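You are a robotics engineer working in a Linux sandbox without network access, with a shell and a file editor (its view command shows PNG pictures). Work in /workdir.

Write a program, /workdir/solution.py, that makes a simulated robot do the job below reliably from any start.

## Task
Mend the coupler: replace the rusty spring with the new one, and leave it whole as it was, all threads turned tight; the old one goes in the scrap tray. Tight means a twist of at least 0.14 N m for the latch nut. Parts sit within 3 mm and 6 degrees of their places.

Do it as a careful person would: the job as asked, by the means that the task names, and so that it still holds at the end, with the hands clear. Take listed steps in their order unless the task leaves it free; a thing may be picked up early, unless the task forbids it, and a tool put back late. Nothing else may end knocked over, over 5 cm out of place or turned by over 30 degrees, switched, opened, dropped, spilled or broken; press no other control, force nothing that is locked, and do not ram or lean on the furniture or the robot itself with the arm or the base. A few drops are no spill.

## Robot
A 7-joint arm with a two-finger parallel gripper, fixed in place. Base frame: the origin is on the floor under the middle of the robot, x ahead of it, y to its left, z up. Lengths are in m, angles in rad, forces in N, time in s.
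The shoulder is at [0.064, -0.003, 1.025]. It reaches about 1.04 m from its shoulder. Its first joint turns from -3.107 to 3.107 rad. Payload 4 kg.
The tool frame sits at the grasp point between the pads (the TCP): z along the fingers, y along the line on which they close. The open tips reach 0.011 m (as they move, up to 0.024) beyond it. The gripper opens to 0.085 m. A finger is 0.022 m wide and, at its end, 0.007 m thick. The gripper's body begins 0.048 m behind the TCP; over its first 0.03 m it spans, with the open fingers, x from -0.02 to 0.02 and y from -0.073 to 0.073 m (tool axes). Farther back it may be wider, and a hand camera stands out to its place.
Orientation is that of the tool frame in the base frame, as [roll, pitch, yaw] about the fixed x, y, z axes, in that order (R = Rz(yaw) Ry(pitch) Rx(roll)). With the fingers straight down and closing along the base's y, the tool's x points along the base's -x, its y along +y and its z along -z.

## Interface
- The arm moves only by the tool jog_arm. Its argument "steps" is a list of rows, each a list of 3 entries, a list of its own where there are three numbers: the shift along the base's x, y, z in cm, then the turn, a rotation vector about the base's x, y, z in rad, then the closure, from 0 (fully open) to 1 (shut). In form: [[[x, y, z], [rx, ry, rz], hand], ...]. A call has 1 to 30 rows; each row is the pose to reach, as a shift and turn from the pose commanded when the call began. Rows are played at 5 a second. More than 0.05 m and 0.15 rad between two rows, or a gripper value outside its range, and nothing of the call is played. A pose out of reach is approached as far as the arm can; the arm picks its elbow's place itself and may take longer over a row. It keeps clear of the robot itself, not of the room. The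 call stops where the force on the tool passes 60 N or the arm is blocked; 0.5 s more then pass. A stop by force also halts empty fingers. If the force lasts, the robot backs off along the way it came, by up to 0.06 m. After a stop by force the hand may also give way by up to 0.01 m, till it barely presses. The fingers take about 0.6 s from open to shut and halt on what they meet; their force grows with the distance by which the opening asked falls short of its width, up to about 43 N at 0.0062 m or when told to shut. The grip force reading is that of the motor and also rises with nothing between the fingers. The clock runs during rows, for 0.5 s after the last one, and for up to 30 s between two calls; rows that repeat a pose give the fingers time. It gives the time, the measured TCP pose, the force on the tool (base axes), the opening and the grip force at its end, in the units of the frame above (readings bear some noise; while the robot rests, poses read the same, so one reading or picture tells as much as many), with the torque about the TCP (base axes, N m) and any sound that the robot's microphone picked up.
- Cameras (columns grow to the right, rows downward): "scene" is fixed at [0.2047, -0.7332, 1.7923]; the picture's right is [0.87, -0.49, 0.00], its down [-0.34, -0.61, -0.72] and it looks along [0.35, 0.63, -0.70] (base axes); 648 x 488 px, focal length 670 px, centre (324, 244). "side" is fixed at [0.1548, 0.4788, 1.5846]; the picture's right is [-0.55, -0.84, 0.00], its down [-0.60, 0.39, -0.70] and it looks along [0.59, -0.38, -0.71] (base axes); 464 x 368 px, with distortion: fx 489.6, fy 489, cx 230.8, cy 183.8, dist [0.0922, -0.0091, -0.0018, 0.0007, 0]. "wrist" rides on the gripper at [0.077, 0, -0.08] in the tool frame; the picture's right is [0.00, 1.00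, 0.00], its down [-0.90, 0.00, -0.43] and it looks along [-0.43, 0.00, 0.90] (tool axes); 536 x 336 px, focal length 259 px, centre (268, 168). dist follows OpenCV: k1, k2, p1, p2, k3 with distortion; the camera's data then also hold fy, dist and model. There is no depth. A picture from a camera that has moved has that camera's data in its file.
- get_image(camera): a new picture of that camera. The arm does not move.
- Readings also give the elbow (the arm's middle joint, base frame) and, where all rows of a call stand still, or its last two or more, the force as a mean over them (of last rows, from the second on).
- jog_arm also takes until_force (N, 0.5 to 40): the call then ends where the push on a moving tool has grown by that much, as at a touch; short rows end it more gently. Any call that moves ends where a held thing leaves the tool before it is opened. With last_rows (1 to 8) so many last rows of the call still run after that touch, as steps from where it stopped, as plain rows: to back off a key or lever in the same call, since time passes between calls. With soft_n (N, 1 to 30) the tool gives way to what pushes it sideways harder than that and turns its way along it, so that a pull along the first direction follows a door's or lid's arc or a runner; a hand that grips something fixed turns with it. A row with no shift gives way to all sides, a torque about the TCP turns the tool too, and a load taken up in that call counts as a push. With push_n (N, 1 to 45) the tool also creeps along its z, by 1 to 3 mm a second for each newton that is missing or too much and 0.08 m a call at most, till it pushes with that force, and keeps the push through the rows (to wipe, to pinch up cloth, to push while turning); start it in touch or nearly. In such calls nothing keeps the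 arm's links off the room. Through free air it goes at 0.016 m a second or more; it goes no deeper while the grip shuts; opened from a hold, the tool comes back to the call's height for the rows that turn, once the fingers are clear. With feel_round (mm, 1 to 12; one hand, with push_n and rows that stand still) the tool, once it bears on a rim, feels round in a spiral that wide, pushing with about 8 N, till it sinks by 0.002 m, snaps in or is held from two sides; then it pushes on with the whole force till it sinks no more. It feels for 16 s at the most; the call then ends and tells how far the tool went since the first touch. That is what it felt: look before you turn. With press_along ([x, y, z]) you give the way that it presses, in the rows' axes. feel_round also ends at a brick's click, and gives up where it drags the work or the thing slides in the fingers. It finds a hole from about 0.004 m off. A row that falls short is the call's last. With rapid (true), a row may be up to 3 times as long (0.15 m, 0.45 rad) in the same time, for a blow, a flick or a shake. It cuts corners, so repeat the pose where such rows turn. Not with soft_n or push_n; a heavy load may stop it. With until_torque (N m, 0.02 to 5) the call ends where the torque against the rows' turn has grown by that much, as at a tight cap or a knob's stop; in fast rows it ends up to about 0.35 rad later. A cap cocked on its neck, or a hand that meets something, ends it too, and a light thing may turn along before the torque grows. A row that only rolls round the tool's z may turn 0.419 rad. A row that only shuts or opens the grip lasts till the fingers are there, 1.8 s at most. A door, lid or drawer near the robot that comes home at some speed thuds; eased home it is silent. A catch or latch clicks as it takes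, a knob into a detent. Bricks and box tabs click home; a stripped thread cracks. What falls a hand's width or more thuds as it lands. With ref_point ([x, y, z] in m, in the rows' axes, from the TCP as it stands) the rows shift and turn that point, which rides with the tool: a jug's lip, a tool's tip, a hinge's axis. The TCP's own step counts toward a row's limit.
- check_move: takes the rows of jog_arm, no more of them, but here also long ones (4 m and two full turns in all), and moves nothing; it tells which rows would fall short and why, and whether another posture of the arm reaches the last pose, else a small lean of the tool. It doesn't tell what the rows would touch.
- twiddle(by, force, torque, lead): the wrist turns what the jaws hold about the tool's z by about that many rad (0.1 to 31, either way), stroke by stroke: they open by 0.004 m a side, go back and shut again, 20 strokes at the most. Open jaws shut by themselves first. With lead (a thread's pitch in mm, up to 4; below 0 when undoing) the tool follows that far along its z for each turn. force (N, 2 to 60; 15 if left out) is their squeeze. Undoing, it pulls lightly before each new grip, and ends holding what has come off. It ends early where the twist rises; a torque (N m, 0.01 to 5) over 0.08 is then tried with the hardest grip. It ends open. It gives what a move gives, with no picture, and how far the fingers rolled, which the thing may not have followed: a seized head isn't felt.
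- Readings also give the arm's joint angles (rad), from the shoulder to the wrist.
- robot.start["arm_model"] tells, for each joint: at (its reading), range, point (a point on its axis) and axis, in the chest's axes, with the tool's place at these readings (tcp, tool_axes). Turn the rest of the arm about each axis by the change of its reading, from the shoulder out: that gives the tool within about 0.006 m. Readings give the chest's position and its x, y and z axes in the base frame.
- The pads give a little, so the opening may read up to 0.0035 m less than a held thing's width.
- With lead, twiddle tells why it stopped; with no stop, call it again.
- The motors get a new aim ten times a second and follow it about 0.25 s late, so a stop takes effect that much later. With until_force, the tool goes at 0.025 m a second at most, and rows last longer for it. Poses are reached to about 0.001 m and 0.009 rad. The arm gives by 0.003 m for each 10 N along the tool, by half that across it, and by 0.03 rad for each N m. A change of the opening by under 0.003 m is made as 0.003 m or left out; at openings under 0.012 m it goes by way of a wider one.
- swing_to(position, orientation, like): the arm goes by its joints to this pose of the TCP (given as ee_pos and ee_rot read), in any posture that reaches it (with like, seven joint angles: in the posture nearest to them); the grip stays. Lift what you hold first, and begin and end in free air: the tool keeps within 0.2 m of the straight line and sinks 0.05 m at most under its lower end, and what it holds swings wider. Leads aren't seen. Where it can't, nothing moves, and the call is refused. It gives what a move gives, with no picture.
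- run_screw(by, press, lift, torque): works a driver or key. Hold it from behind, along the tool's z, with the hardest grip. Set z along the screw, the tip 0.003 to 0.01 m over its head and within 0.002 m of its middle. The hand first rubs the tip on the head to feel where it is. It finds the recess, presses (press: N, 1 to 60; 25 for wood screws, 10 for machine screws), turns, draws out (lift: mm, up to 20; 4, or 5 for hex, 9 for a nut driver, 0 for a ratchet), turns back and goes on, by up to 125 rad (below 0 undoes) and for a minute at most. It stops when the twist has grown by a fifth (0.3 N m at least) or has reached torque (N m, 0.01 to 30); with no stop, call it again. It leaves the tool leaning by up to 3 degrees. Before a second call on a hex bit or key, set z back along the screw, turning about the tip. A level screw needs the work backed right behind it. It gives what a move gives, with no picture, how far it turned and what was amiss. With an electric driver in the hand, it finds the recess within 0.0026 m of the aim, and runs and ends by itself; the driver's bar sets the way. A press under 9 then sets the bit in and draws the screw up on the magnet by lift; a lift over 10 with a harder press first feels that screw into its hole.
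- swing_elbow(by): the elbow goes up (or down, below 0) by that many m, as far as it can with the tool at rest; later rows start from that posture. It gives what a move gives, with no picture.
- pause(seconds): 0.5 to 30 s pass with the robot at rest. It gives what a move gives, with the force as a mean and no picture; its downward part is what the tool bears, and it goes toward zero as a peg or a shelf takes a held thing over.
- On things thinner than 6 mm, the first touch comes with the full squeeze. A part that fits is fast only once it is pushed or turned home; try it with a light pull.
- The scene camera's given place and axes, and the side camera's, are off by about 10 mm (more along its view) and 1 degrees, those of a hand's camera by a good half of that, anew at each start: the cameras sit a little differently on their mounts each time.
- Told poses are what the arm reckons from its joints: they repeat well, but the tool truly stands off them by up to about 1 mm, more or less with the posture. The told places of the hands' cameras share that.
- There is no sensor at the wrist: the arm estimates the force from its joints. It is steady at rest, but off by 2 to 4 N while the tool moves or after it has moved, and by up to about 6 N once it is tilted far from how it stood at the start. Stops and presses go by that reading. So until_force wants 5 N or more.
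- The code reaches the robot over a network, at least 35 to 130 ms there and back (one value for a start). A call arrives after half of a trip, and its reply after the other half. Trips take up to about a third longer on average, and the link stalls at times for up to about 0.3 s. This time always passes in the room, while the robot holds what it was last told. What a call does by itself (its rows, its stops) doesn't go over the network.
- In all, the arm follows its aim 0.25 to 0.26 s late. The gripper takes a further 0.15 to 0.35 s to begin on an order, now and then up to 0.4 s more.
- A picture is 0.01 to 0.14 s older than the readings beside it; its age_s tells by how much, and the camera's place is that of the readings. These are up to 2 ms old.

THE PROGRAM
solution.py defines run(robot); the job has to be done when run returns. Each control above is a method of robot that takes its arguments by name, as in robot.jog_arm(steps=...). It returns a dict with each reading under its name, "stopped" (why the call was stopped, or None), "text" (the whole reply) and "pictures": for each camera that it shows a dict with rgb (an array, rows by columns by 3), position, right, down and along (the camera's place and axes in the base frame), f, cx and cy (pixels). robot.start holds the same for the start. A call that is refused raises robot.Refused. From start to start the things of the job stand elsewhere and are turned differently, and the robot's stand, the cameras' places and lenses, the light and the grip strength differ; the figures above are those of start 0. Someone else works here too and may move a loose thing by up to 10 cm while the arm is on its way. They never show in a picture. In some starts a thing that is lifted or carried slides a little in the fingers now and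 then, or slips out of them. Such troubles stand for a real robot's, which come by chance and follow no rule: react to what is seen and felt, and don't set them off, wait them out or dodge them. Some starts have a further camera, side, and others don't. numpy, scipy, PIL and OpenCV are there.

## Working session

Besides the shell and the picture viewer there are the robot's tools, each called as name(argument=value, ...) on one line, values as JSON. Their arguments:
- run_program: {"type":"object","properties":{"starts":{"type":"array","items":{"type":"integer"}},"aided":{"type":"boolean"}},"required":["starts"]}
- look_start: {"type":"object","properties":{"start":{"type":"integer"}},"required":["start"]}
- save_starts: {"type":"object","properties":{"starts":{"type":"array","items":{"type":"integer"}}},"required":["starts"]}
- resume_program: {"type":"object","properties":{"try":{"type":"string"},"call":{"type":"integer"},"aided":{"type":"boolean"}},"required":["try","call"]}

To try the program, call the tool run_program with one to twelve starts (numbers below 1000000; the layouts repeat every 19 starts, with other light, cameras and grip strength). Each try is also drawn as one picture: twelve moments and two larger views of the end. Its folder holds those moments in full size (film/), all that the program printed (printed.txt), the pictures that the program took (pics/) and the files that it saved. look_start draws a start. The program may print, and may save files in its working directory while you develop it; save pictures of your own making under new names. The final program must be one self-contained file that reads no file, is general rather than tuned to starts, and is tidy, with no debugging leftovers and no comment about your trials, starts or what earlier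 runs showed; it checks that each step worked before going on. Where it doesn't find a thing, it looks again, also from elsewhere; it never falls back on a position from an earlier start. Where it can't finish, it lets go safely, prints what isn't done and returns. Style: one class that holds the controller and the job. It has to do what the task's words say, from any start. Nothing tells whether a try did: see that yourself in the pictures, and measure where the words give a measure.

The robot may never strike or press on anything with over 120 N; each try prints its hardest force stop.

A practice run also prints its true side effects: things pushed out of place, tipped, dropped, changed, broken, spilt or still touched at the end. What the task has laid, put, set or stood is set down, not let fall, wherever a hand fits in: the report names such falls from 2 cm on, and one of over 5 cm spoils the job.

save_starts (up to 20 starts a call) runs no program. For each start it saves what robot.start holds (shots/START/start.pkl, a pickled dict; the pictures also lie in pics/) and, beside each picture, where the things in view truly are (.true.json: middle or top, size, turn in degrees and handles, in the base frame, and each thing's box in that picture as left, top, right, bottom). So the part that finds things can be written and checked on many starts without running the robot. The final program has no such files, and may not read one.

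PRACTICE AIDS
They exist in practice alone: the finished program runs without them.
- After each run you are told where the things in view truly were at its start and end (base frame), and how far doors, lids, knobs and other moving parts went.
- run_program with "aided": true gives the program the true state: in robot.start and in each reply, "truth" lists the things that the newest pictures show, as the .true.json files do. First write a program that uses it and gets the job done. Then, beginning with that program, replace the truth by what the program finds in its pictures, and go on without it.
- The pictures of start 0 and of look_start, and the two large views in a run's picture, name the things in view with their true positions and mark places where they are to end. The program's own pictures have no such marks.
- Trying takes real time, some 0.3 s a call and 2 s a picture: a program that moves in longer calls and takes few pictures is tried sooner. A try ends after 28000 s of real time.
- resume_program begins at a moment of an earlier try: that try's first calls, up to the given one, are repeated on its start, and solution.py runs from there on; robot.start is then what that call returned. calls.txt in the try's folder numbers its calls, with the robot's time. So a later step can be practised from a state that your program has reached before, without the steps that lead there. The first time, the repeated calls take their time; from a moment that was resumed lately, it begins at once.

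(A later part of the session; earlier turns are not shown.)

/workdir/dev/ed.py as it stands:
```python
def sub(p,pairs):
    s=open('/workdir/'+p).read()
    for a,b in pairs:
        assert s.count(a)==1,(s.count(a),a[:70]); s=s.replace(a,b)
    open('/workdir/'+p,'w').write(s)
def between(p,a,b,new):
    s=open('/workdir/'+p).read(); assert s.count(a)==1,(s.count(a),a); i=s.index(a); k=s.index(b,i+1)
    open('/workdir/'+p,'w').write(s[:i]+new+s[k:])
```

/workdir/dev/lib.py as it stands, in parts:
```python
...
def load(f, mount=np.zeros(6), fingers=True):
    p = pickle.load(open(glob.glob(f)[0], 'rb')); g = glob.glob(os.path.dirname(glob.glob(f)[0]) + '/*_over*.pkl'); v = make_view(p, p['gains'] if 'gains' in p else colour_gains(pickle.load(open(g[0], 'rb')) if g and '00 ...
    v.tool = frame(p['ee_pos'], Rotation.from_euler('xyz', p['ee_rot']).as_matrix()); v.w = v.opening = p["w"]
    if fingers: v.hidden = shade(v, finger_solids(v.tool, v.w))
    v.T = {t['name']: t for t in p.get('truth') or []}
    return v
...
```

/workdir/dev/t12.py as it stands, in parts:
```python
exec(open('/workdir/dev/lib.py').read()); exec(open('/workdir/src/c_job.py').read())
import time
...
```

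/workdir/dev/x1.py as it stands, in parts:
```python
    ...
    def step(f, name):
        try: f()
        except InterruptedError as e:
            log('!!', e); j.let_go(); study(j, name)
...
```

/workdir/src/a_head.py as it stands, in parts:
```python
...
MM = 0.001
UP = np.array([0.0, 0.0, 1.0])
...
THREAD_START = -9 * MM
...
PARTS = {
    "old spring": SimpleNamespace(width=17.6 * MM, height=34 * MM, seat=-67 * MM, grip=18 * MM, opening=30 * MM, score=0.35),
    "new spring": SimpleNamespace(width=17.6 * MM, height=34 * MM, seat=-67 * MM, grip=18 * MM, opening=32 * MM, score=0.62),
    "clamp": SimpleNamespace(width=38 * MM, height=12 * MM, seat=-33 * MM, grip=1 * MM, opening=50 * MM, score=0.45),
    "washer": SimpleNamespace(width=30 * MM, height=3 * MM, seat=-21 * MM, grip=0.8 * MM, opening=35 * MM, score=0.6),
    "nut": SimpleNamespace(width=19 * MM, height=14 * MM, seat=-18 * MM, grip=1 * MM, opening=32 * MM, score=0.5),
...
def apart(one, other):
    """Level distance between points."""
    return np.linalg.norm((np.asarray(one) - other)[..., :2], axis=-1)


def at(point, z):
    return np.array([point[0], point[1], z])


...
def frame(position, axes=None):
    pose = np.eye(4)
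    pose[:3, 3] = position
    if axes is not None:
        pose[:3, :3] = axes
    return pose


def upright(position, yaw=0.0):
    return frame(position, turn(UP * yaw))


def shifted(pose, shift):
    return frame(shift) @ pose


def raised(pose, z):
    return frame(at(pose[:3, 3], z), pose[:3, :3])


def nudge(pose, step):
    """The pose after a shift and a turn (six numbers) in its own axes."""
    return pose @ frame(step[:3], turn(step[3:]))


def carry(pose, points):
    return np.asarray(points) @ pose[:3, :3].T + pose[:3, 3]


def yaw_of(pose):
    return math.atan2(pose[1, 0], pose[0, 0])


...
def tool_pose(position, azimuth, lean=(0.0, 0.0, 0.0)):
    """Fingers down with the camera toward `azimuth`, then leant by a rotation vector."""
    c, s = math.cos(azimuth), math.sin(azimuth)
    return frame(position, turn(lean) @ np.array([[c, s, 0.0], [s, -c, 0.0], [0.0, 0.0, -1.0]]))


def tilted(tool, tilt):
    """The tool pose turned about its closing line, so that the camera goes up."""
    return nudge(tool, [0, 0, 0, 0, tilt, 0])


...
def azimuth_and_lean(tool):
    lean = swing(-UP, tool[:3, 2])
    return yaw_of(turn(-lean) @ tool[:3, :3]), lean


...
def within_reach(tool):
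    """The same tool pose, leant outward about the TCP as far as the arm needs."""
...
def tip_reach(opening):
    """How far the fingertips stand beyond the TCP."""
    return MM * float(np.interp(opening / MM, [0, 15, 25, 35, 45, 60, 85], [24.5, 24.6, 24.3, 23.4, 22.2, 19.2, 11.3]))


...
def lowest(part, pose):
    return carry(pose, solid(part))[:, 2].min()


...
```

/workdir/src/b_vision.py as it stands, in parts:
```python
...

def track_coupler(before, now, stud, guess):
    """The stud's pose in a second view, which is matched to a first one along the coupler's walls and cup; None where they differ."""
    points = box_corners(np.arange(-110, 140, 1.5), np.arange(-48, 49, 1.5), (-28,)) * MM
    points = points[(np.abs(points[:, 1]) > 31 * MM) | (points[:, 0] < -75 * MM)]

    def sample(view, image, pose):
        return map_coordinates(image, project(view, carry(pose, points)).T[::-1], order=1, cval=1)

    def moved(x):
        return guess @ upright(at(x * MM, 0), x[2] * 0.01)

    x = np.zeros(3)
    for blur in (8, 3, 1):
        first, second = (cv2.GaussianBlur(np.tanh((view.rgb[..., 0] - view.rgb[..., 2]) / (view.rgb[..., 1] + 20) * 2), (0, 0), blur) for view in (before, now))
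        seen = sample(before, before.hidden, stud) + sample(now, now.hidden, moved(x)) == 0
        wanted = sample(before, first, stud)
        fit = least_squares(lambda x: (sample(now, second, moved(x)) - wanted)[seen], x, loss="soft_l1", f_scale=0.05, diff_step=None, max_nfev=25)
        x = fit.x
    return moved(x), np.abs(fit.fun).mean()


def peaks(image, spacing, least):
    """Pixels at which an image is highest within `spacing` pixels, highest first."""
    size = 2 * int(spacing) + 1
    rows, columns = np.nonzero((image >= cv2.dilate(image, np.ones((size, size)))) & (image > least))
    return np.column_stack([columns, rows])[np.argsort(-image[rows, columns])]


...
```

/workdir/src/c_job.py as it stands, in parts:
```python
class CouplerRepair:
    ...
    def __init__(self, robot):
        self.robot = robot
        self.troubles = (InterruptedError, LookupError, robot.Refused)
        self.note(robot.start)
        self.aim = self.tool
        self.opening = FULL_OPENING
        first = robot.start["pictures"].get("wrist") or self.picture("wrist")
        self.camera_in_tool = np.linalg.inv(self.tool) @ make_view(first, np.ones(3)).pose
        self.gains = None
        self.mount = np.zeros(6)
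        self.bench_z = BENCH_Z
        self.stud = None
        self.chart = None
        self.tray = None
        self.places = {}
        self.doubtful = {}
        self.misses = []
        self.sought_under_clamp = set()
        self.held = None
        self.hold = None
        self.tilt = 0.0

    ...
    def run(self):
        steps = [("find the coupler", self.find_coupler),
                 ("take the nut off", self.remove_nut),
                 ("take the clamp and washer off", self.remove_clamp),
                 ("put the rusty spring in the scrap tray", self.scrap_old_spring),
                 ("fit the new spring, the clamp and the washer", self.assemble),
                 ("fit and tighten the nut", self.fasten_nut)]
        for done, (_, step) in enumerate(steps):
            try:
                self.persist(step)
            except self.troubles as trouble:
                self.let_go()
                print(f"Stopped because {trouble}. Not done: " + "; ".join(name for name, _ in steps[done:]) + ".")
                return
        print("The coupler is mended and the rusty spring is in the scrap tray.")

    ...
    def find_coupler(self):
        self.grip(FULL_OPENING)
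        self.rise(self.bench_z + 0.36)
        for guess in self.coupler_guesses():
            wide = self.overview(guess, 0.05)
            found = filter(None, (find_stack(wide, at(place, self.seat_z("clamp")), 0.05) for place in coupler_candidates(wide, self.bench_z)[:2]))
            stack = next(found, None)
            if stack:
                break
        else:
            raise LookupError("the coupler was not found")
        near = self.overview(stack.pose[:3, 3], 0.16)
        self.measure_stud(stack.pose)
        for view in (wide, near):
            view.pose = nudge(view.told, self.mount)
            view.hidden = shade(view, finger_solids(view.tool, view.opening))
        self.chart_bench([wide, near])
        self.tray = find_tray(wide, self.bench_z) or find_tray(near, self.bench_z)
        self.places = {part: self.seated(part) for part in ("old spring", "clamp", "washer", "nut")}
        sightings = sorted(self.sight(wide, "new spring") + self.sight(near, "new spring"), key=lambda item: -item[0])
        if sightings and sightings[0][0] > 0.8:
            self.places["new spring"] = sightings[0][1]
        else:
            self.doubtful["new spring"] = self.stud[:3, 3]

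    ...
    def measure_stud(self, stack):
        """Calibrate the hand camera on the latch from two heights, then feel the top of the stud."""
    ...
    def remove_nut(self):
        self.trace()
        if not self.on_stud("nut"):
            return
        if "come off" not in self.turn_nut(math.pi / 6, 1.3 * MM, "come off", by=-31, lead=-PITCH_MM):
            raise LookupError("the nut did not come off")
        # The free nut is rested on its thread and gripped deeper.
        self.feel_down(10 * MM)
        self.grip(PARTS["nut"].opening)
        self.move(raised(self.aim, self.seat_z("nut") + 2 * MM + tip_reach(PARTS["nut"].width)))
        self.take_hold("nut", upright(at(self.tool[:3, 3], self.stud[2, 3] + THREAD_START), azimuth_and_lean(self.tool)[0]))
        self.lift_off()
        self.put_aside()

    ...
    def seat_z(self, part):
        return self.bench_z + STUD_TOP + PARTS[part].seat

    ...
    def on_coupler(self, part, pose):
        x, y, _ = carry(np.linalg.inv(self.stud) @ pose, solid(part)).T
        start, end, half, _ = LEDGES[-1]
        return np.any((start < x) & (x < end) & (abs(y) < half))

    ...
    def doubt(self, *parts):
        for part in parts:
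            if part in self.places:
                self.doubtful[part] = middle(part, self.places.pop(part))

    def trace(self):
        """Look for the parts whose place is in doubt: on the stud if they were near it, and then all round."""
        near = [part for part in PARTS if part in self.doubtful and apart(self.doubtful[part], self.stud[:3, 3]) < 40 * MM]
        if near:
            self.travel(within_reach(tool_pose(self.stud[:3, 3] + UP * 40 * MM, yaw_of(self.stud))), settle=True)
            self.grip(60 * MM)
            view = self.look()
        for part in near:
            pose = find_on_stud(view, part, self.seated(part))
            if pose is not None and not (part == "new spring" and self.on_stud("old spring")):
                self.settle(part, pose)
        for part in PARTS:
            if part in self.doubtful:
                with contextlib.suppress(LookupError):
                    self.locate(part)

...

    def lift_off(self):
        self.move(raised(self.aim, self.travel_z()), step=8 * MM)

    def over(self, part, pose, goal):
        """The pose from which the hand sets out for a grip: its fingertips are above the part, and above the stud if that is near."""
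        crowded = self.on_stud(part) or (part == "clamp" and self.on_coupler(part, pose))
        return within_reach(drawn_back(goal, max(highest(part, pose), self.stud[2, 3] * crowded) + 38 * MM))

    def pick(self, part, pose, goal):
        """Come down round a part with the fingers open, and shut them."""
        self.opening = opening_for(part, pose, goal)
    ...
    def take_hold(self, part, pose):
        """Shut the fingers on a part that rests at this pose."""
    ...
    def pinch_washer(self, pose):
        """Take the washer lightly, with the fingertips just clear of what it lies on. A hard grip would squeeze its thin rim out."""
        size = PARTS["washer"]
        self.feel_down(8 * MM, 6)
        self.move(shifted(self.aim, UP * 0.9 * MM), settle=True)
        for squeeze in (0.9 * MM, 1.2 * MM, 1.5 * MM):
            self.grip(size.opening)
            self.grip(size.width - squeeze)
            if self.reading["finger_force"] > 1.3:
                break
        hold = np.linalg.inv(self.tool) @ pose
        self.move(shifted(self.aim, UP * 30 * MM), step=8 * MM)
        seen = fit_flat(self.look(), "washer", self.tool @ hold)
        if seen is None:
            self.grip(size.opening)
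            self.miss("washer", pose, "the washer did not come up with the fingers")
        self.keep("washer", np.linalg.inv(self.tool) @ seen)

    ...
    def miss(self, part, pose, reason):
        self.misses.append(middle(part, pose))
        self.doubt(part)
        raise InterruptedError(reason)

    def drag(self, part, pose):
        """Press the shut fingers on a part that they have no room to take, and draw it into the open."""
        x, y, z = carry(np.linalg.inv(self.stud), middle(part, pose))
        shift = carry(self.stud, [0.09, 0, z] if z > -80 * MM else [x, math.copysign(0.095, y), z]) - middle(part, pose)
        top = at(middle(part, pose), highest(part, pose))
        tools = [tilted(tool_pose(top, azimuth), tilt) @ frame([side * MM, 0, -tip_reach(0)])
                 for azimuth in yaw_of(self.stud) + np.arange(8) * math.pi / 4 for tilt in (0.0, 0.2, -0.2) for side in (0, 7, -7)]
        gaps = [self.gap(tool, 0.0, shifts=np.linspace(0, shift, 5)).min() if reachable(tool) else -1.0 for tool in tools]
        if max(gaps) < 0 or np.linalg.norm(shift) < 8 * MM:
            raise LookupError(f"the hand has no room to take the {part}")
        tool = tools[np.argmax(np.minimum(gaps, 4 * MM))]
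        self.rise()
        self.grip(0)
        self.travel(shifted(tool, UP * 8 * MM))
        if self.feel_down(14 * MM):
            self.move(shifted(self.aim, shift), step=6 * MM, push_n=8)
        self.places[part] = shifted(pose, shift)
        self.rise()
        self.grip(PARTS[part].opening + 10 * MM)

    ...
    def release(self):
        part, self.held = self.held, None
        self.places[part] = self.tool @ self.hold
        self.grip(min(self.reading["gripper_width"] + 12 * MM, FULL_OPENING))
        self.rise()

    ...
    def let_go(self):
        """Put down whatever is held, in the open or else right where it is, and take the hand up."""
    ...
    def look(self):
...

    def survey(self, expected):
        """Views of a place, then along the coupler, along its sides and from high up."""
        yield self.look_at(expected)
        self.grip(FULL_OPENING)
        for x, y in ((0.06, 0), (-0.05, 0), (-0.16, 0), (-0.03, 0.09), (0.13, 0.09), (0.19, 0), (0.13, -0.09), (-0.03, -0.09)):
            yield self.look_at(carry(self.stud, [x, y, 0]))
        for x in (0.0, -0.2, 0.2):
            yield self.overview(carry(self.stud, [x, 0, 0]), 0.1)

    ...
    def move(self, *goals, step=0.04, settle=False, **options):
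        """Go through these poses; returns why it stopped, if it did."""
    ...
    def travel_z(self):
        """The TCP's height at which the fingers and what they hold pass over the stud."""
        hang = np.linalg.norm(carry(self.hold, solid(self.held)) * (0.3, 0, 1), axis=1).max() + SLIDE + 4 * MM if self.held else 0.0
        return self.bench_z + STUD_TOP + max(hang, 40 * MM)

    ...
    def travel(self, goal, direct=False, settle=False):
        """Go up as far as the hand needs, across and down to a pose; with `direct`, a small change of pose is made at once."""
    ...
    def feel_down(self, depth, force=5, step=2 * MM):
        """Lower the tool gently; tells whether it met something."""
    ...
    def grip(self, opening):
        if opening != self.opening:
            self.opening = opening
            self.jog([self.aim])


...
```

```bash
cd /workdir && cat dev/wrap.py dev/layouts.py dev/plan.py dev/inj.py dev/build.sh; cat dev/t31.py; ls dev runs; cat dev/x4.py
```

```text
import pickle, json, inspect as _inspect, traceback, io, sys
np.set_printoptions(precision=1, suppress=True, linewidth=220)
LOG = open('log.txt', 'w')
def log(*a): print(*a, file=LOG, flush=True)
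NAMES = {'nut': 'latch nut', 'clamp': 'ball clamp', 'washer': 'latch washer', 'old spring': 'rusty spring', 'new spring': 'new spring'}
def callers():
    skip = {'note', 'jog', 'move', 'look', 'picture', 'callers', 'run', 'persist', '<module>', 'travel', 'look_at', 'survey', '<genexpr>', '<listcomp>'}
    return [f.function for f in _inspect.stack(0) if f.filename == __file__ and f.function not in skip] if '__file__' in globals() else [f.function for f in _inspect.stack(0)[:9] if f.function not in skip]
class Dev(CouplerRepair):
    n = 0; T = None; held = None
    def truth(self, rep):
        if self.T is None: self.T = {}
        for t in rep.get('truth') or []:
            o = self.T.get(t['name']); self.T[t['name']] = t
            c = t.get('centre', t.get('top'))
            if o and c is not None and 'plug' not in t['name'] and t['name'] != NAMES.get(self.held) and np.linalg.norm(np.subtract(c, o.get('centre', o.get('top')))) > 0.004:
                log('      moved', t['name'], o.get('centre', o.get('top')), '->', c, t.get('yaw'), t.get('tilt'))
    def note(self, reading):
        stop = super().note(reading); self.truth(reading)
        snd = [l for l in reading['text'].split('\n') if 'sound' in l.lower() or 'hear' in l.lower()]
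        a, l = azimuth_and_lean(self.tool)
        log('%6.1f' % reading['time_s'], '<'.join(callers()[:2]), self.tool[:3, 3] * 1000, 'az %.0f lean %.0f' % (math.degrees(a), math.degrees(np.linalg.norm(l))), 'F', reading['force'], 'w %.1f/%.1fN' % (reading['gripper_width'] * 1000, reading['finger_force']), 'q %.1f %.1f %.1f %.1f' % tuple(reading['joint angles'][k] for k in (2, 4, 5, 6)), reading.get('fingers rolled', ''), stop[:50], *snd, *self.in_tool(reading))
        return stop
    def in_tool(self, rep):
        t = self.held and {x['name']: x for x in rep.get('truth') or []}.get(NAMES[self.held])
        return ['IN', carry(np.linalg.inv(self.tool), t['centre']) * 1000, t['tilt']] if t else []
    def picture(self, camera):
        rep = self.robot.get_image(camera=camera); self.truth(rep); self.rep = rep
        return rep['pictures'][camera]
    def look(self):
        v = super().look(); p = dict(self.rep['pictures']['wrist'])
        p.update(told=v.told, ee_pos=v.tool[:3, 3], ee_rot=Rotation.from_matrix(v.tool[:3, :3]).as_euler('xyz'), w=v.opening, truth=self.rep.get('truth'), gains=self.gains, mount=self.mount, held=self.held, hold=self.hold, stud=self.stud, bench_z=self.bench_z)
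        name = '%03d_%s' % (self.n, (callers() or ['x'])[0]); self.n += 1
        pickle.dump(p, open(name + '.pkl', 'wb'))
        t = self.held and {x['name']: x for x in self.rep.get('truth') or []}.get(NAMES[self.held])
        if t: log('      pic', name, self.held, 'true in tool', carry(np.linalg.inv(v.tool), t['centre']) * 1000, 'yaw %.0f tilt' % math.degrees(wrap(math.radians(t['yaw']) - azimuth_and_lean(v.tool)[0])), t['tilt'], 'hold', carry(self.hold, UP * PARTS[self.held].height / 2) * 1000)
        else: log('      pic', name)
        return v
    def persist(self, step, *a, **k):
        log('==', step.__name__)
        r = super().persist(step, *a, **k)
        if step.__name__ == 'find_coupler':
            log('   stud', self.stud[:3, 3] * 1000, math.degrees(yaw_of(self.stud)), 'mount', self.mount * 1000, 'true', self.T.get('latch nut'))
            pickle.dump(dict(chart=self.chart, stud=self.stud, tray=self.tray, places=self.places, bench_z=self.bench_z, mount=self.mount, gains=self.gains, camera_in_tool=self.camera_in_tool), open('state.pk', 'wb'))
        return r
    def sight(self, view, part):
        r = super().sight(view, part); t = self.T.get(NAMES[part])
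        log('      sight', part, *['%.2f %s up%.0f' % (s, carry(np.linalg.inv(self.stud), middle(part, p)) * 1000, p[2, 2]) for s, p in r[:3]], 'true', t and (carry(np.linalg.inv(self.stud), t['centre']) * 1000, t['tilt']))
        return r
    def settle(self, part, pose):
        log('      settle', part, carry(np.linalg.inv(self.stud), pose[:3, 3]) * 1000, 'yaw %.1f' % math.degrees(wrap(yaw_of(pose) - yaw_of(self.stud)))); super().settle(part, pose)
    def seek_clamp(self):
        r = super().seek_clamp(); t = self.T.get('ball clamp')
        if r is not None and t: log('      clamp err', (carry(r, CLAMP_MIDDLE) - t['centre']) * 1000, 'tilt %.0f/%d yaw %.0f/%.0f' % (math.degrees(math.acos(min(r[2, 2], 1))), t['tilt'], math.degrees(yaw_of(r)), t['yaw']))
        return r
    def look_closely(self, part, pose):
        r = super().look_closely(part, pose); t = self.T.get(NAMES[part])
        log('      close', part, r is not None and (carry(r, [-.0095 * (part == 'clamp'), 0, PARTS[part].height / 2]) - (t['centre'] if t else 0)) * 1000); return r
    def plan_grip(self, part, pose):
        g = super().plan_grip(part, pose)
        log('      plan', g is not None and 'az %.0f tilt %.2f side %.0f room %.1f' % (math.degrees(wrap(azimuth_and_lean(g)[0] - yaw_of(self.stud))), tilt_of(g), (middle(part, pose) - g[:3, 3]) @ g[:3, 0] * 1000, self.gap(g, opening_for(part, pose, g)) * 1000)); return g
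    def put_on_stud(self):
        part = self.held; super().put_on_stud()
        if part == 'new spring':
            v = self.look(); s = self.seated(part); log('      springscore', match(v, cues(v, part, np.ones_like(v.hidden), pixels_per_metre(v, s[:3, 3]))[0], part, [s], 2 * MM)[1])
    def let_go(self):
        log('!!', sys.exc_info()[1]); super().let_go()


def run(robot):
    try: Dev(robot).run()
    except Exception: log(traceback.format_exc()); raise


def resumed(robot, src):
    j = Dev(robot); st = pickle.load(open('/workdir/runs/%s/state.pk' % src, 'rb')); j.__dict__.update(st)
    if 'camera_in_tool' not in st:
        import glob
        V = []
        for f in sorted(glob.glob('/workdir/runs/%s/*_measure_stud.pkl' % src))[-2:]:
            p = pickle.load(open(f, 'rb')); v = make_view(p, p['gains']); v.tool = frame(p['ee_pos'], Rotation.from_euler('xyz', p['ee_rot']).as_matrix())
        j.camera_in_tool = np.linalg.inv(v.tool) @ v.pose
    j.opening = 0.0 if robot.start['finger_force'] > 5 else robot.start['gripper_width']
    return j
def guarded(f):
    def run(robot):
        try: f(robot)
        except Exception: log(traceback.format_exc()); print(traceback.format_exc()[-300:])
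    return run
def study(j, name, tag=''):
    """Pictures of a part from several sides, placed by the truth."""
    j.grip(FULL_OPENING); j.rise(); j.overview(j.stud[:3, 3], 0.05); log('   truth', j.T[name])
    c = np.array(j.T[name]['centre'])
    for k, z in ((0, .05), (1, .04), (-1, .04)):
        j.travel(within_reach(tool_pose(at(c, j.stud[2, 3] + z), yaw_of(j.stud) + k * math.pi / 2)), settle=True); j.look()
    log('   truth', j.T[name], carry(np.linalg.inv(j.stud), j.T[name]['centre']) * 1000)
LAYOUTS = {0: [0.675, 0.103], 1: [0.463, -0.444], 2: [0.644, 0.268], 3: [0.451, 0.527], 4: [0.644, -0.254], 5: [0.59, 0.41], 6: [0.63, -0.086], 7: [0.511, -0.481], 8: [0.708, -0.048], 9: [0.47, 0.496], 10: [0.389, -0.513], 11: [0.659, -0.038], 12: [0.421, -0.533], 13: [0.638, 0.255], 14: [0.667, 0.051], 15: [0.417, -0.57], 16: [0.677, 0.045], 17: [0.648, 0.151], 18: [0.675, 0.273]}
INJECT = {9: [('clamp', 1, 40, 110)]}
# Scripted drops, for practising the recoveries: layout -> [(part, n-th carry, x mm, y mm in the stud's frame)]
class Inj(Dev):
    count = None
    def travel(self, goal, direct=False, settle=False):
        if self.count is None and self.stud is not None and 'ball coupler' in self.T:
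            self.count = {}; self.layout = min(LAYOUTS, key=lambda k: apart(LAYOUTS[k] + [0], self.T['ball coupler']['centre'])); log('   layout', self.layout)
        if self.held and self.count is not None:
            n = self.count[self.held] = self.count.get(self.held, 0) + 1
            for part, k, x, y in INJECT.get(self.layout, []):
                if (part, k) == (self.held, n):
                    log('!! INJECT', part, x, y)
                    spot = carry(self.stud, [x * MM, y * MM, 0])
                    super().travel(within_reach(frame(at(spot, self.travel_z()), self.aim[:3, :3])))
                    self.robot.jog_arm(steps=[[[0, 0, 0], [0, 0, 0], 1 - (self.reading['gripper_width'] + 0.008) / FULL_OPENING]])
                    self.opening = 0.0; self.jog([self.aim])
        return super().travel(goal, direct, settle)
def run(robot):
    try: Inj(robot).run()
    except Exception: log(traceback.format_exc()); raise
#!/bin/bash
# usage: build.sh [extra dev files]
cd /workdir; cat src/a_head.py src/b_vision.py src/c_job.py "$@" > solution.py; python3 -m pyflakes solution.py 2>/dev/null | head; python3 -c "import ast;ast.parse(open('solution.py').read())"; wc -l solution.py
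exec(open('/workdir/dev/lib.py').read())
import time
ims=[]
for r in sorted(glob.glob('runs/024*')+glob.glob('runs/013_start3*')):
    st=pickle.load(open(r+'/state.pk','rb')); stud=st['stud']
    M=sorted(glob.glob(r+'/*measure_stud.pkl'))
    for m in M[:2]:
        ref=load(m,st['mount']); f=sorted(glob.glob(r+'/*_trace.pkl'))[0]; v=load(f); out=[]
        for off in ([0,0,0],[8,-6,.06],[-14,10,-.1]):
            t=time.time(); p,e=track_coupler(ref,v,stud,stud@upright([off[0]*MM,off[1]*MM,0],off[2])); d=np.linalg.inv(stud)@p
            out.append('%5.1f %5.1f %4.1f° e%.3f'%(*d[:2,3]*1000,math.degrees(yaw_of(d)),e))
        print(r[5:],*out,'%.1fs'%(time.time()-t),sep=' | ')
        if '58' in r: ims.append(draw(ref,half=None,c=(0,0),s=1.2,mask=ref.hidden))
    if '58' in r: ims.append(draw(v,half=None,c=(0,0),s=1.2,mask=v.hidden))
mont(ims,cols=2)
dev:
base.py
build.sh
cases.pkl
cs.py
drops.pk
drops.py
e1.py
e2.py
e3.py
e4.py
e5.py
e6.py
ed.py
ev.py
inj.py
layouts.py
lg.sh
lib.py
mock.py
mont.py
mounts.pkl
plan.py
t1.py
t10.py
t11.py
t12.py
t13.py
t14.py
t15.py
t16.py
t17.py
t18.py
t19.py
t2.py
t20.py
t21.py
t22.py
t23.py
t24.py
t25.py
t26.py
t27.py
t28.py
t29.py
t3.py
t30.py
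t31.py
t4.py
t5.py
t6.py
t7.py
t8.py
t9.py
wrap.py
x1.py
x2.py
x3.py
x4.py

runs:
002_start11
003_start11
004_start11
005_start11
006_start0
006_start1
006_start14
006_start4
006_start5
006_start7
007_start11
009_start38
009_start39
009_start42
009_start44
010_start38
011_start38
011_start44
011_start58
011_start59
011_start60
011_start62
011_start65
011_start68
012_start0
012_start59
012_start60
012_start65
013_start2
013_start3
013_start38
013_start44
015_start3
016_start3
017_start3
018_start3
019_start3
020_start3
021_start3
022_start3
023_start3
024_start2
024_start44
024_start58
024_start66
@guarded
def run(robot):
    j = resumed(robot, '013_start3'); W = 'washer'; j.places.pop('nut'); j.places['nut'] = upright(at(j.tool[:3, 3], j.bench_z))
    j.remove_clamp(); j.doubtful[W] = j.places['clamp'][:3, 3]
    j.persist(j.gather, 2); j.persist(lambda: j.assemble(('clamp', W)), 2)
```

```bash
cd /workdir && grep -n "pinch_washer" runs/024_start66/log.txt | cut -c1-170 | head -40; echo; grep -n "pinch_washer" runs/024_start2/log.txt | cut -c1-170 | head -20; echo; grep -n "pinch_washer" runs/023_start3/log.txt | cut -c1-170 | head -20
```

```text
179: 404.7 feel_down<pinch_washer [376.5 426.6 762.6] az 22 lean 0 F [-0.6, 0.8, 0.4] w 35.5/0.1N q 0.0 -0.0 0.7 -0.5  stopped in row 4: the force on the tool changed by
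180: 405.8 pinch_washer<pick [376.6 426.6 763.8] az 22 lean 0 F [-0.1, 1.1, -0.4] w 35.5/0.1N q 0.0 -0.0 0.7 -0.5  
181: 406.9 grip<pinch_washer [376.3 426.1 763.6] az 22 lean 0 F [0.3, 0.6, -0.4] w 29.6/0.0N q 0.0 -0.0 0.7 -0.5  
182: 408.1 grip<pinch_washer [376.3 426.1 763.5] az 22 lean 0 F [0.3, 0.7, -0.4] w 35.5/0.0N q 0.0 -0.0 0.7 -0.5  
183: 409.7 grip<pinch_washer [376.3 426.1 763.7] az 22 lean 0 F [0.2, 0.7, -0.2] w 29.2/1.0N q 0.0 -0.0 0.7 -0.5  
184: 410.9 grip<pinch_washer [376.3 426.1 763.6] az 22 lean 0 F [0.3, 0.6, -0.3] w 34.8/0.1N q 0.0 -0.0 0.7 -0.5  
185: 412.0 grip<pinch_washer [376.3 426.2 763.8] az 22 lean 0 F [0.3, 0.7, -0.1] w 29.2/0.2N q 0.0 -0.0 0.7 -0.5  
186: 413.4 pinch_washer<pick [376.1 425.9 793.2] az 22 lean 0 F [0.9, 0.0, -0.4] w 28.9/0.1N q 0.0 -0.0 0.8 -0.5  
187:      pic 026_pinch_washer
188: 414.6 grip<pinch_washer [376.2 426.5 794. ] az 22 lean 0 F [1.0, 0.3, -0.3] w 34.8/0.3N q 0.0 -0.0 0.8 -0.5  
209: 437.2 feel_down<pinch_washer [377.5 426.5 762.7] az 82 lean 0 F [0.6, 0.4, -0.1] w 34.8/0.1N q -0.2 0.2 0.8 0.3  stopped in row 4: the force on the tool changed by
210: 438.1 pinch_washer<pick [377.7 426.9 763.7] az 82 lean 0 F [0.9, 0.2, -0.6] w 34.8/0.0N q -0.2 0.2 0.8 0.3  
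211: 439.1 grip<pinch_washer [377.7 426.9 763.7] az 82 lean 0 F [0.8, 0.2, -0.7] w 28.9/0.1N q -0.2 0.2 0.8 0.3  
212: 440.2 grip<pinch_washer [377.7 426.9 763.7] az 82 lean 0 F [0.9, 0.2, -0.7] w 34.8/0.2N q -0.2 0.2 0.8 0.3  
213: 441.2 grip<pinch_washer [377.7 426.9 763.7] az 82 lean 0 F [0.9, 0.1, -0.7] w 28.9/0.1N q -0.2 0.2 0.8 0.3  
214: 442.4 grip<pinch_washer [377.7 426.9 763.7] az 82 lean 0 F [0.9, 0.1, -0.7] w 34.8/0.0N q -0.2 0.2 0.8 0.3  
215: 443.5 grip<pinch_washer [377.7 426.9 763.7] az 82 lean 0 F [0.9, 0.1, -0.7] w 28.9/0.1N q -0.2 0.2 0.8 0.3  
216: 444.9 pinch_washer<pick [377.4 426.9 793.8] az 82 lean 0 F [1.2, 1.3, 0.4] w 28.9/0.1N q -0.2 0.2 0.8 0.3  
217:      pic 030_pinch_washer
218: 446.2 grip<pinch_washer [377.4 426.8 793.7] az 82 lean 0 F [1.2, 1.4, 0.4] w 34.8/0.0N q -0.2 0.2 0.8 0.3  
238: 460.6 feel_down<pinch_washer [377.5 425.3 762.9] az 82 lean 0 F [1.0, 0.7, 0.7] w 35.2/0.2N q -0.2 0.3 0.8 0.3  stopped in row 4: the force on the tool changed by
239: 461.5 pinch_washer<pick [377.8 425.4 763.9] az 82 lean 0 F [1.4, 0.9, -0.2] w 34.8/0.1N q -0.2 0.3 0.8 0.3  
240: 462.7 grip<pinch_washer [377.9 425.4 763.9] az 82 lean 0 F [1.4, 0.9, -0.2] w 28.9/0.0N q -0.2 0.3 0.8 0.3  
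241: 463.6 grip<pinch_washer [377.9 425.4 763.9] az 82 lean 0 F [1.4, 0.8, -0.2] w 34.8/0.1N q -0.2 0.3 0.8 0.3  
242: 464.8 grip<pinch_washer [377.8 425.4 763.9] az 82 lean 0 F [1.4, 0.9, -0.2] w 28.9/0.0N q -0.2 0.3 0.8 0.3  
243: 465.8 grip<pinch_washer [377.8 425.4 763.9] az 82 lean 0 F [1.4, 0.9, -0.2] w 34.8/0.1N q -0.2 0.3 0.8 0.3  
244: 466.9 grip<pinch_washer [377.9 425.4 763.9] az 82 lean 0 F [1.4, 0.9, -0.2] w 28.9/0.0N q -0.2 0.3 0.8 0.3  
245: 468.3 pinch_washer<pick [377.5 425.9 793.5] az 82 lean 0 F [0.3, 0.3, -0.6] w 28.9/0.1N q -0.2 0.2 0.8 0.3  
246:      pic 034_pinch_washer
247: 469.4 grip<pinch_washer [377.9 425.7 793.1] az 82 lean 0 F [0.5, 0.2, -0.5] w 34.8/0.1N q -0.2 0.2 0.8 0.3  

247: 488.1 feel_down<pinch_washer [550.7 205.  763.5] az 157 lean 0 F [0.0, 1.7, 0.1] w 34.7/0.0N q -0.4 0.4 0.8 2.0  stopped in row 4: the force on the tool changed by
248: 489.1 pinch_washer<pick [550.7 204.5 764.4] az 157 lean 0 F [-0.4, 1.4, -0.3] w 34.7/0.0N q -0.4 0.4 0.8 2.0  
249: 490.3 grip<pinch_washer [550.6 204.5 764.4] az 157 lean 0 F [-0.6, 1.5, -0.3] w 29.0/1.1N q -0.4 0.4 0.8 2.0  
250: 491.3 grip<pinch_washer [550.6 204.4 764.4] az 157 lean 0 F [-0.4, 1.4, -0.4] w 35.3/0.0N q -0.4 0.4 0.8 2.0  
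251: 492.5 grip<pinch_washer [550.6 204.5 764.4] az 157 lean 0 F [-0.5, 1.4, -0.3] w 29.0/0.2N q -0.4 0.4 0.8 2.0  
252: 493.7 grip<pinch_washer [550.6 204.5 764.4] az 157 lean 0 F [-0.4, 1.5, -0.3] w 35.3/0.2N q -0.4 0.4 0.8 2.0  
253: 494.9 grip<pinch_washer [550.6 204.5 764.4] az 157 lean 0 F [-0.5, 1.5, -0.3] w 29.0/2.0N q -0.4 0.4 0.8 2.0  
255: 496.3 pinch_washer<pick [550.3 205.  794.4] az 157 lean 0 F [-0.1, 0.8, -2.2] w 29.0/2.4N q -0.4 0.4 0.9 2.1  
256:      pic 042_pinch_washer

33: 284.9 feel_down<pinch_washer [150.7 618.3 775.6] az 141 lean 0 F [0.4, -1.5, 1.3] w 34.8/0.1N q -0.4 0.4 1.1 0.8  stopped in row 5: the force on the tool changed by
34: 285.9 pinch_washer<pick [150.6 618.3 776.4] az 141 lean 0 F [0.3, -1.6, 0.9] w 34.8/0.0N q -0.4 0.4 1.1 0.8  
35: 287.1 grip<pinch_washer [150.6 618.4 776.5] az 141 lean 0 F [0.3, -1.6, 1.1] w 29.6/1.7N q -0.4 0.4 1.1 0.8  
37: 288.4 pinch_washer<pick [151.2 617.7 806.1] az 140 lean 0 F [0.9, -2.2, 0.5] w 29.6/2.2N q -0.4 0.3 1.1 0.8  
38:      pic 003_pinch_washer
108: 346.9 feel_down<pinch_washer [278.4 590.1 763.5] az 141 lean 0 F [-0.5, -1.6, 2.0] w 34.8/0.1N q -0.4 0.4 1.1 1.0  stopped in row 5: the force on the tool changed by
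109: 347.9 pinch_washer<pick [278.3 590.2 764.8] az 141 lean 0 F [-0.8, -0.8, 1.7] w 34.8/0.1N q -0.4 0.4 1.1 1.0  
110: 348.9 grip<pinch_washer [278.3 590.2 765.3] az 141 lean 0 F [-1.0, -0.8, 2.5] w 28.9/0.4N q -0.4 0.4 1.1 1.0  
111: 350.0 grip<pinch_washer [278.5 590.  764.1] az 141 lean 0 F [-1.1, -0.7, 1.3] w 34.8/0.1N q -0.4 0.4 1.1 1.0  
112: 351.2 grip<pinch_washer [278.5 590.2 764.4] az 141 lean 0 F [-1.1, -0.7, 1.6] w 29.6/1.5N q -0.4 0.4 1.1 1.0  
114: 352.6 pinch_washer<pick [277.8 589.5 794.8] az 141 lean 0 F [-1.1, -1.1, 0.2] w 29.6/1.4N q -0.4 0.4 1.1 1.0  
115:      pic 016_pinch_washer
```

```bash
cd /workdir && for r in 024_start58 024_start44 024_start66; do echo $r; awk '/== remove_nut/{f=1} /== remove_clamp/{f=0} f' runs/$r/log.txt | cut -c1-210 | head -22; done
```

```text
024_start58
== remove_nut
  22.8 grip<turn_nut [ 448.6 -455.1  893.1] az 40 lean 0 F [-0.9, -0.2, 0.0] w 32.0/0.1N q -0.7 0.5 1.3 1.2  
   layout 1
  24.5 turn_nut<remove_nut [ 448.8 -455.3  864.5] az 70 lean 0 F [-0.6, -0.4, 1.6] w 32.0/0.1N q -0.7 0.6 1.3 1.7  
  95.3 turn_nut<remove_nut [ 447.9 -455.6  867.8] az 140 lean 1 F [-0.7, 0.3, 0.3] w 29.2/0.1N q -0.7 0.6 1.2 3.0 -13.788 
 164.2 turn_nut<remove_nut [ 447.9 -455.7  870.7] az 131 lean 1 F [-1.6, 0.3, -0.6] w 29.2/0.1N q -0.6 0.5 1.2 2.9 -12.392 
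      moved latch nut [0.448, -0.457, 0.852] -> [0.447, -0.457, 0.86] 100.0 1
 231.7 turn_nut<remove_nut [ 447.4 -456.   878.4] az 130 lean 1 F [-1.3, -1.4, -0.1] w 18.8/26.2N q -0.6 0.4 1.2 2.9 -12.566 it has come off its thread and is still held
      moved latch nut [0.447, -0.457, 0.86] -> [0.448, -0.456, 0.855] 102.0 0
 233.4 feel_down<remove_nut [ 448.1 -456.3  869.2] az 131 lean 1 F [-0.5, -0.2, 1.0] w 19.2/0.6N q -0.5 0.4 1.2 2.9  
 234.5 grip<remove_nut [ 447.9 -456.1  868.7] az 131 lean 1 F [-0.9, -0.1, 0.0] w 32.4/0.0N q -0.5 0.4 1.2 2.9  
 235.3 remove_nut [ 447.8 -455.8  864.6] az 131 lean 1 F [-0.9, 0.0, -0.1] w 32.4/0.1N q -0.5 0.4 1.2 2.9  
 236.8 grip<take_hold [ 447.9 -455.6  864.4] az 131 lean 1 F [-0.7, 0.6, 0.1] w 18.8/25.8N q -0.5 0.4 1.2 2.9  
      moved ball coupler [0.463, -0.444, 0.798] -> [0.459, -0.441, 0.798] 38.0 0
      moved ball clamp [0.44, -0.463, 0.83] -> [0.435, -0.46, 0.83] 38.0 1
      moved latch washer [0.447, -0.457, 0.838] -> [0.443, -0.454, 0.838] 38.0 1
      moved rusty spring [0.448, -0.457, 0.807] -> [0.443, -0.454, 0.807] 38.0 0
 238.2 lift_off<remove_nut [ 451.3 -459.1  910.8] az 130 lean 1 F [-1.8, -0.3, 11.2] w 18.8/26.1N q -0.6 0.4 1.3 2.9   IN [-0.3 -0.9  9.8] 4
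!! the arm was held up (out of reach)
 242.4 set_down<put_aside [ 464.5 -276.3  787.5] az 41 lean 2 F [0.1, -0.5, 0.0] w 18.8/25.5N q -0.2 0.1 0.7 1.2   IN [-0.5  0.8 10.5] 0
 245.0 set_down<put_aside [ 468.3 -279.6  803.1] az 40 lean 1 F [-0.6, 0.1, 0.5] w 18.8/26.3N q -0.2 0.1 0.8 1.2   IN [-1.2  0.9 10.1] 2
 246.8 set_down<put_aside [ 468.6 -278.8  777.2] az 40 lean 1 F [-1.3, -0.3, -0.2] w 18.8/25.3N q -0.2 0.2 0.7 1.2   IN [-1.3  0.5 10.2] 2
024_start44
== remove_nut
  25.9 grip<turn_nut [ 624.1 -104.   893.8] az 73 lean 0 F [0.1, 0.2, -0.1] w 31.8/0.0N q -0.4 0.3 1.2 1.3  
   layout 6
  27.8 turn_nut<remove_nut [ 623.3 -104.7  865.1] az 103 lean 0 F [0.4, 0.4, 2.0] w 31.8/0.2N q -0.5 0.4 1.1 1.7  
 105.3 turn_nut<remove_nut [ 624.1 -105.3  868.8] az -177 lean 1 F [-1.5, -0.6, 0.5] w 29.0/0.1N q -0.8 0.6 1.2 3.0 -13.98 
 174.9 turn_nut<remove_nut [ 624.2 -105.2  871.1] az 173 lean 1 F [0.4, 0.3, 0.5] w 29.0/0.1N q -0.7 0.6 1.2 2.8 -12.392 
      moved latch nut [0.624, -0.105, 0.852] -> [0.624, -0.105, 0.86] 142.0 1
 241.9 turn_nut<remove_nut [ 624.7 -105.1  879.2] az 172 lean 0 F [-0.4, 0.4, -0.3] w 18.9/24.5N q -0.7 0.6 1.2 2.8 -12.566 it has come off its thread and is still held
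      moved latch nut [0.624, -0.105, 0.86] -> [0.624, -0.105, 0.855] 142.0 0
 243.7 feel_down<remove_nut [ 624.4 -104.7  869.1] az 172 lean 0 F [0.7, 0.5, 1.7] w 19.2/0.1N q -0.7 0.6 1.2 2.8  
 244.8 grip<remove_nut [ 624.4 -104.7  869.2] az 172 lean 0 F [0.5, 0.7, 1.7] w 32.5/0.1N q -0.7 0.6 1.2 2.8  
 245.6 remove_nut [ 624.3 -104.9  864.6] az 172 lean 0 F [0.5, 0.7, 1.7] w 32.5/0.0N q -0.7 0.6 1.2 2.8  
 246.9 grip<take_hold [ 624.3 -105.   864.8] az 172 lean 0 F [0.5, 0.6, 2.0] w 18.9/24.0N q -0.7 0.6 1.2 2.8  
 248.4 lift_off<remove_nut [ 624.6 -104.8  896.6] az 172 lean 0 F [-0.4, 0.5, -1.5] w 18.9/23.8N q -0.7 0.5 1.3 2.8   IN [ 0.5 -0.2  9.6] 0
 252.8 set_down<put_aside [ 735.9 -148.4  804.4] az 73 lean 0 F [-1.2, -0.4, -1.0] w 18.9/23.4N q -0.3 0.3 1.3 1.4   IN [-0.6  0.2 10.4] 0
 254.6 set_down<put_aside [ 735.4 -149.2  777.9] az 73 lean 0 F [0.0, 1.3, 1.4] w 18.9/23.4N q -0.3 0.3 1.3 1.4   IN [ 0.1 -0.5  9.9] 0
 256.6 feel_down<set_down [ 735.5 -149.1  764.7] az 73 lean 0 F [-0.4, 0.3, 2.8] w 18.9/23.7N q -0.3 0.3 1.3 1.4  stopped in row 7: the force on the tool changed by IN [-0.1 -0.5  9.7] 0
      moved latch nut [0.735, -0.149, 0.755] -> [0.735, -0.149, 0.747] 43.0 0
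 257.8 grip<release [ 735.4 -149.1  764.6] az 73 lean 0 F [-0.3, 0.2, 2.2] w 31.1/0.0N q -0.3 0.3 1.3 1.4  
 259.2 rise<release [ 735.8 -148.3  897. ] az 73 lean 0 F [0.0, 0.0, 1.5] w 30.8/0.0N q -0.3 0.3 1.6 1.4  
024_start66
== remove_nut
  23.4 grip<turn_nut [476.7 479.4 894.4] az 112 lean 0 F [0.5, 0.1, -0.5] w 31.8/0.0N q 0.1 -0.1 1.3 1.2  
   layout 9
  25.3 turn_nut<remove_nut [477.  478.4 864.5] az 142 lean 0 F [0.9, 1.2, -1.0] w 31.8/0.1N q -0.0 0.0 1.2 1.6  
  96.7 turn_nut<remove_nut [476.9 478.5 868.4] az -138 lean 0 F [0.4, 0.9, -0.3] w 29.2/0.1N q -0.6 0.5 1.3 2.8 -13.963 
 165.6 turn_nut<remove_nut [476.6 478.5 872.1] az -138 lean 1 F [-0.1, 1.6, -1.5] w 29.2/0.0N q -0.7 0.6 1.3 2.7 -12.566 
      moved latch nut [0.477, 0.478, 0.852] -> [0.477, 0.478, 0.86] -168.0 1
 232.1 turn_nut<remove_nut [476.8 478.  879.9] az -138 lean 1 F [0.3, -0.6, -1.5] w 18.9/43.7N q -0.7 0.6 1.3 2.7 -12.566 it has come off its thread and is still held
      moved latch nut [0.477, 0.478, 0.86] -> [0.477, 0.478, 0.855] -168.0 0
 233.8 feel_down<remove_nut [476.5 477.8 869.9] az -138 lean 1 F [1.2, -0.2, -0.9] w 19.2/0.5N q -0.7 0.6 1.3 2.7  
 234.8 grip<remove_nut [476.5 477.8 869.9] az -138 lean 1 F [1.3, -0.4, -0.8] w 31.8/0.0N q -0.7 0.6 1.3 2.7  
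 235.5 remove_nut [476.7 478.  864.1] az -138 lean 1 F [1.4, -0.4, 0.1] w 31.8/0.0N q -0.7 0.6 1.3 2.7  
 236.7 grip<take_hold [476.7 478.1 864.4] az -138 lean 1 F [1.0, -0.5, -0.1] w 18.9/43.9N q -0.7 0.6 1.3 2.7  
 238.1 lift_off<remove_nut [476.  478.4 896. ] az -138 lean 1 F [0.6, 1.6, 0.2] w 18.9/43.9N q -0.7 0.6 1.4 2.7   IN [-0.4 -1.  10. ] 0
 242.7 set_down<put_aside [341.1 489.4 803.1] az 113 lean 1 F [0.0, 0.1, -1.7] w 18.9/44.2N q -0.3 0.3 0.9 0.7   IN [-0.6  0.7 10.1] 0
 244.4 set_down<put_aside [340.8 490.4 776.8] az 113 lean 1 F [0.9, 0.1, 0.5] w 18.9/43.7N q -0.3 0.3 0.9 0.7   IN [-0.3  0.   9.8] 0
 246.6 feel_down<set_down [341.1 491.  763.8] az 113 lean 1 F [0.8, -0.2, -0.2] w 18.9/44.3N q -0.3 0.3 0.9 0.7  stopped in row 8: the force on the tool changed by IN [-0.3  0.8  9.8] 0
      moved latch nut [0.342, 0.491, 0.754] -> [0.342, 0.491, 0.747] 83.0 0
 247.8 grip<release [341.  491.  763.7] az 113 lean 1 F [0.8, 0.0, -0.8] w 30.7/0.0N q -0.3 0.3 0.9 0.7  
 249.3 rise<release [341.1 491.1 896.8] az 113 lean 1 F [0.7, -0.6, 0.0] w 30.7/0.0N q -0.3 0.2 1.2 0.7  
```

```bash
cd /workdir && cat > /tmp/e.py <<'EOF'
exec(open('/workdir/dev/ed.py').read())
J='/workdir/src/c_job.py'; V='/workdir/src/b_vision.py'
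sub(J,[
("""        self.move(shifted(self.aim, UP * 0.9 * MM), settle=True)
        for squeeze in (0.9 * MM, 1.2 * MM, 1.5 * MM):
            self.grip(size.opening)
            self.grip(size.width - squeeze)
            if self.reading["finger_force"] > 1.3:
                break
""","""        self.move(shifted(self.aim, UP * 0.6 * MM), settle=True)
        opening, hardest = size.width - 0.9 * MM, 0.0
        for _ in range(8):
            self.grip(size.opening)
            self.grip(opening)
            force = self.reading["finger_force"]
            if 1.2 < force < 10:
                break
            opening += 0.3 * MM if force > 1.2 else -0.3 * MM
"""),
("""        opening, hardest = size.width - 0.9 * MM, 0.0
""","""        opening = size.width - 0.9 * MM
"""),
("""            self.miss("washer", pose, "the washer did not come up with the fingers")
""","""            self.doubt("washer")
            raise InterruptedError("the washer did not come up with the fingers")
"""),
("""        # The free nut is rested on its thread and gripped deeper.
        self.feel_down(10 * MM)
        self.grip(PARTS["nut"].opening)
        self.move(raised(self.aim, self.seat_z("nut") + 2 * MM + tip_reach(PARTS["nut"].width)))
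        self.take_hold("nut", upright(at(self.tool[:3, 3], self.stud[2, 3] + THREAD_START), azimuth_and_lean(self.tool)[0]))
        self.lift_off()
""","""        # The free nut is rested on its thread, gripped deeper, and undone by one more flat in case the thread has caught it.
        self.feel_down(10 * MM)
        self.grip(PARTS["nut"].opening)
        deeper = raised(self.aim, self.seat_z("nut") + 2 * MM + tip_reach(PARTS["nut"].width))
        self.move(nudge(deeper, [0, 0, 0, 0, 0, math.pi / 3]), settle=True)
        self.take_hold("nut", upright(at(self.tool[:3, 3], self.stud[2, 3] + THREAD_START), azimuth_and_lean(self.tool)[0]))
        self.move(shifted(deeper, UP * MM))
        self.lift_off()
"""),
("""    def lift_off(self):
        self.move(raised(self.aim, self.travel_z()), step=8 * MM)
""","""    def lift_off(self):
        \"\"\"Draw the held part up off the stud, or leave it there if it catches.\"\"\"
        part, start = self.held, self.aim
        if self.move(shifted(start, UP * (self.stud[2, 3] - lowest(part, start @ self.hold))), step=4 * MM, until_force=9):
            self.feel_down(self.tool[2, 3] - start[2, 3] + 2 * MM, 12)
            self.release()
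            self.doubt(part)
            raise InterruptedError(f"the {part} caught on the stud")
        self.move(raised(self.aim, self.travel_z()), step=8 * MM)
"""),
("""        if near:
            self.travel(within_reach(tool_pose(self.stud[:3, 3] + UP * 40 * MM, yaw_of(self.stud))), settle=True)
            self.grip(60 * MM)
            view = self.look()
""","""        if near or self.jostled:
            view = self.look_at_stud()
"""),
("""    def survey(self, expected):
""","""    def look_at_stud(self):
        \"\"\"Look down on the stud, always from the same place over it, and follow the coupler if that has been pushed.\"\"\"
        for _ in range(3):
            self.travel(within_reach(tool_pose(self.stud[:3, 3] + UP * 40 * MM, yaw_of(self.stud))), settle=True)
            self.grip(60 * MM)
            view = self.look()
            self.first_sight = self.first_sight or (view, self.stud)
            stud = track_coupler(*self.first_sight, view, self.stud)
            if stud is None or apart(carry(stud, LEDGE_ENDS), carry(self.stud, LEDGE_ENDS)).max() < 1.5 * MM:
                break
            change = stud @ np.linalg.inv(self.stud)
            self.places.update({part: change @ pose for part, pose in self.places.items() if self.on_coupler(part, pose)})
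            self.stud = stud
        self.jostled = False
        return view

    def survey(self, expected):
""".replace("apart(carry(stud, LEDGE_ENDS), carry(self.stud, LEDGE_ENDS)).max() < 1.5 * MM","apart(*(carry(one, [[0, 0, 0], [0.04, 0, 0]]) for one in (stud, self.stud))).max() < 1.2 * MM")),
("""        self.stud = None
        self.chart = None
""","""        self.stud = None
        self.first_sight = None
        self.jostled = False
        self.chart = None
"""),
("""                self.let_go()
        return step()
""","""                self.jostled = True
                self.let_go()
        return step()
"""),
("""        self.measure_stud(stack.pose)
""","""        self.measure_stud(stack.pose)
        self.first_sight = None
        self.look_at_stud()
"""),
("""        tools = [tilted(tool_pose(top, azimuth), tilt) @ frame([side * MM, 0, -tip_reach(0)])
                 for azimuth in yaw_of(self.stud) + np.arange(8) * math.pi / 4 for tilt in (0.0, 0.2, -0.2) for side in (0, 7, -7)]
""","""        offsets = [(0, 0), (7, 0), (-7, 0)] + [(0, 9), (0, -9), (7, 7), (7, -7), (-7, 7), (-7, -7)] * (part in ("washer", "clamp"))
        tools = [tilted(tool_pose(top, azimuth), tilt) @ frame([side * MM, across * MM, -tip_reach(0)])
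                 for side, across in offsets for tilt in (0.0, 0.2, -0.2) for azimuth in yaw_of(self.stud) + np.arange(8) * math.pi / 4]
"""),
("""        self.places[part] = shifted(pose, shift)
""","""        self.places[part], self.jostled = shifted(pose, shift), True
"""),
])
sub(V,[
("def track_coupler(before, now, stud, guess):","def track_coupler(before, stud, now, guess):"),
("""        first, second = (cv2.GaussianBlur(np.tanh((view.rgb[..., 0] - view.rgb[..., 2]) / (view.rgb[..., 1] + 20) * 2), (0, 0), blur) for view in (before, now))
""","""        first, second = (cv2.GaussianBlur(warmth, (0, 0), blur) for warmth in warmths)
"""),
("""    x = np.zeros(3)
    for blur""","""    warmths = [np.tanh(2 * (view.rgb[..., 0] - view.rgb[..., 2]) / (view.rgb[..., 1] + 20)) for view in (before, now)]
    x = np.zeros(3)
    for blur"""),
("f_scale=0.05, diff_step=None, max_nfev=25)","f_scale=0.05, max_nfev=25)"),
("    return moved(x), np.abs(fit.fun).mean()\n","    return moved(x) if np.abs(fit.fun).mean() < 0.07 else None\n"),
])
EOF
python3 /tmp/e.py && dev/build.sh && cat dev/lib.py | head -40 && cat > dev/t32.py <<'EOF'
exec(open('/workdir/dev/lib.py').read())
import time
src=open('/workdir/src/b_vision.py').read(); src=src[src.index('def track_coupler'):src.index('def peaks')].replace("return moved(x) if np.abs(fit.fun).mean() < 0.07 else None","return moved(x), np.abs(fit.fun).mean()"); exec(src)
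for r in sorted(glob.glob('runs/024*')+glob.glob('runs/013*')+glob.glob('runs/023*')):
    F=sorted(glob.glob(r+'/*_trace.pkl'))
    if len(F)<2: continue
    stud=pickle.load(open(F[0],'rb'))['stud']; ref=load(F[0]); out=[]
    for f in F[1:12]:
        t=time.time(); p,e=track_coupler(ref,stud,load(f),stud); d=np.linalg.inv(stud)@p
        out.append('%.1f %.1f %.1f° e%.3f'%(*d[:2,3]*1000,math.degrees(yaw_of(d)),e))
    print(r[5:],*out,'%.1fs'%(time.time()-t),sep=' | ')
EOF
python3 dev/t32.py
```

```text
Traceback (most recent call last):
  File "/tmp/e.py", line 3, in <module>
    sub(J,[
    ~~~^^^^
  File "<string>", line 2, in sub
FileNotFoundError: [Errno 2] No such file or directory: '/workdir//workdir/src/c_job.py'
python3.13: can't open file '/workdir/dev/t32.py': [Errno 2] No such file or directory
```

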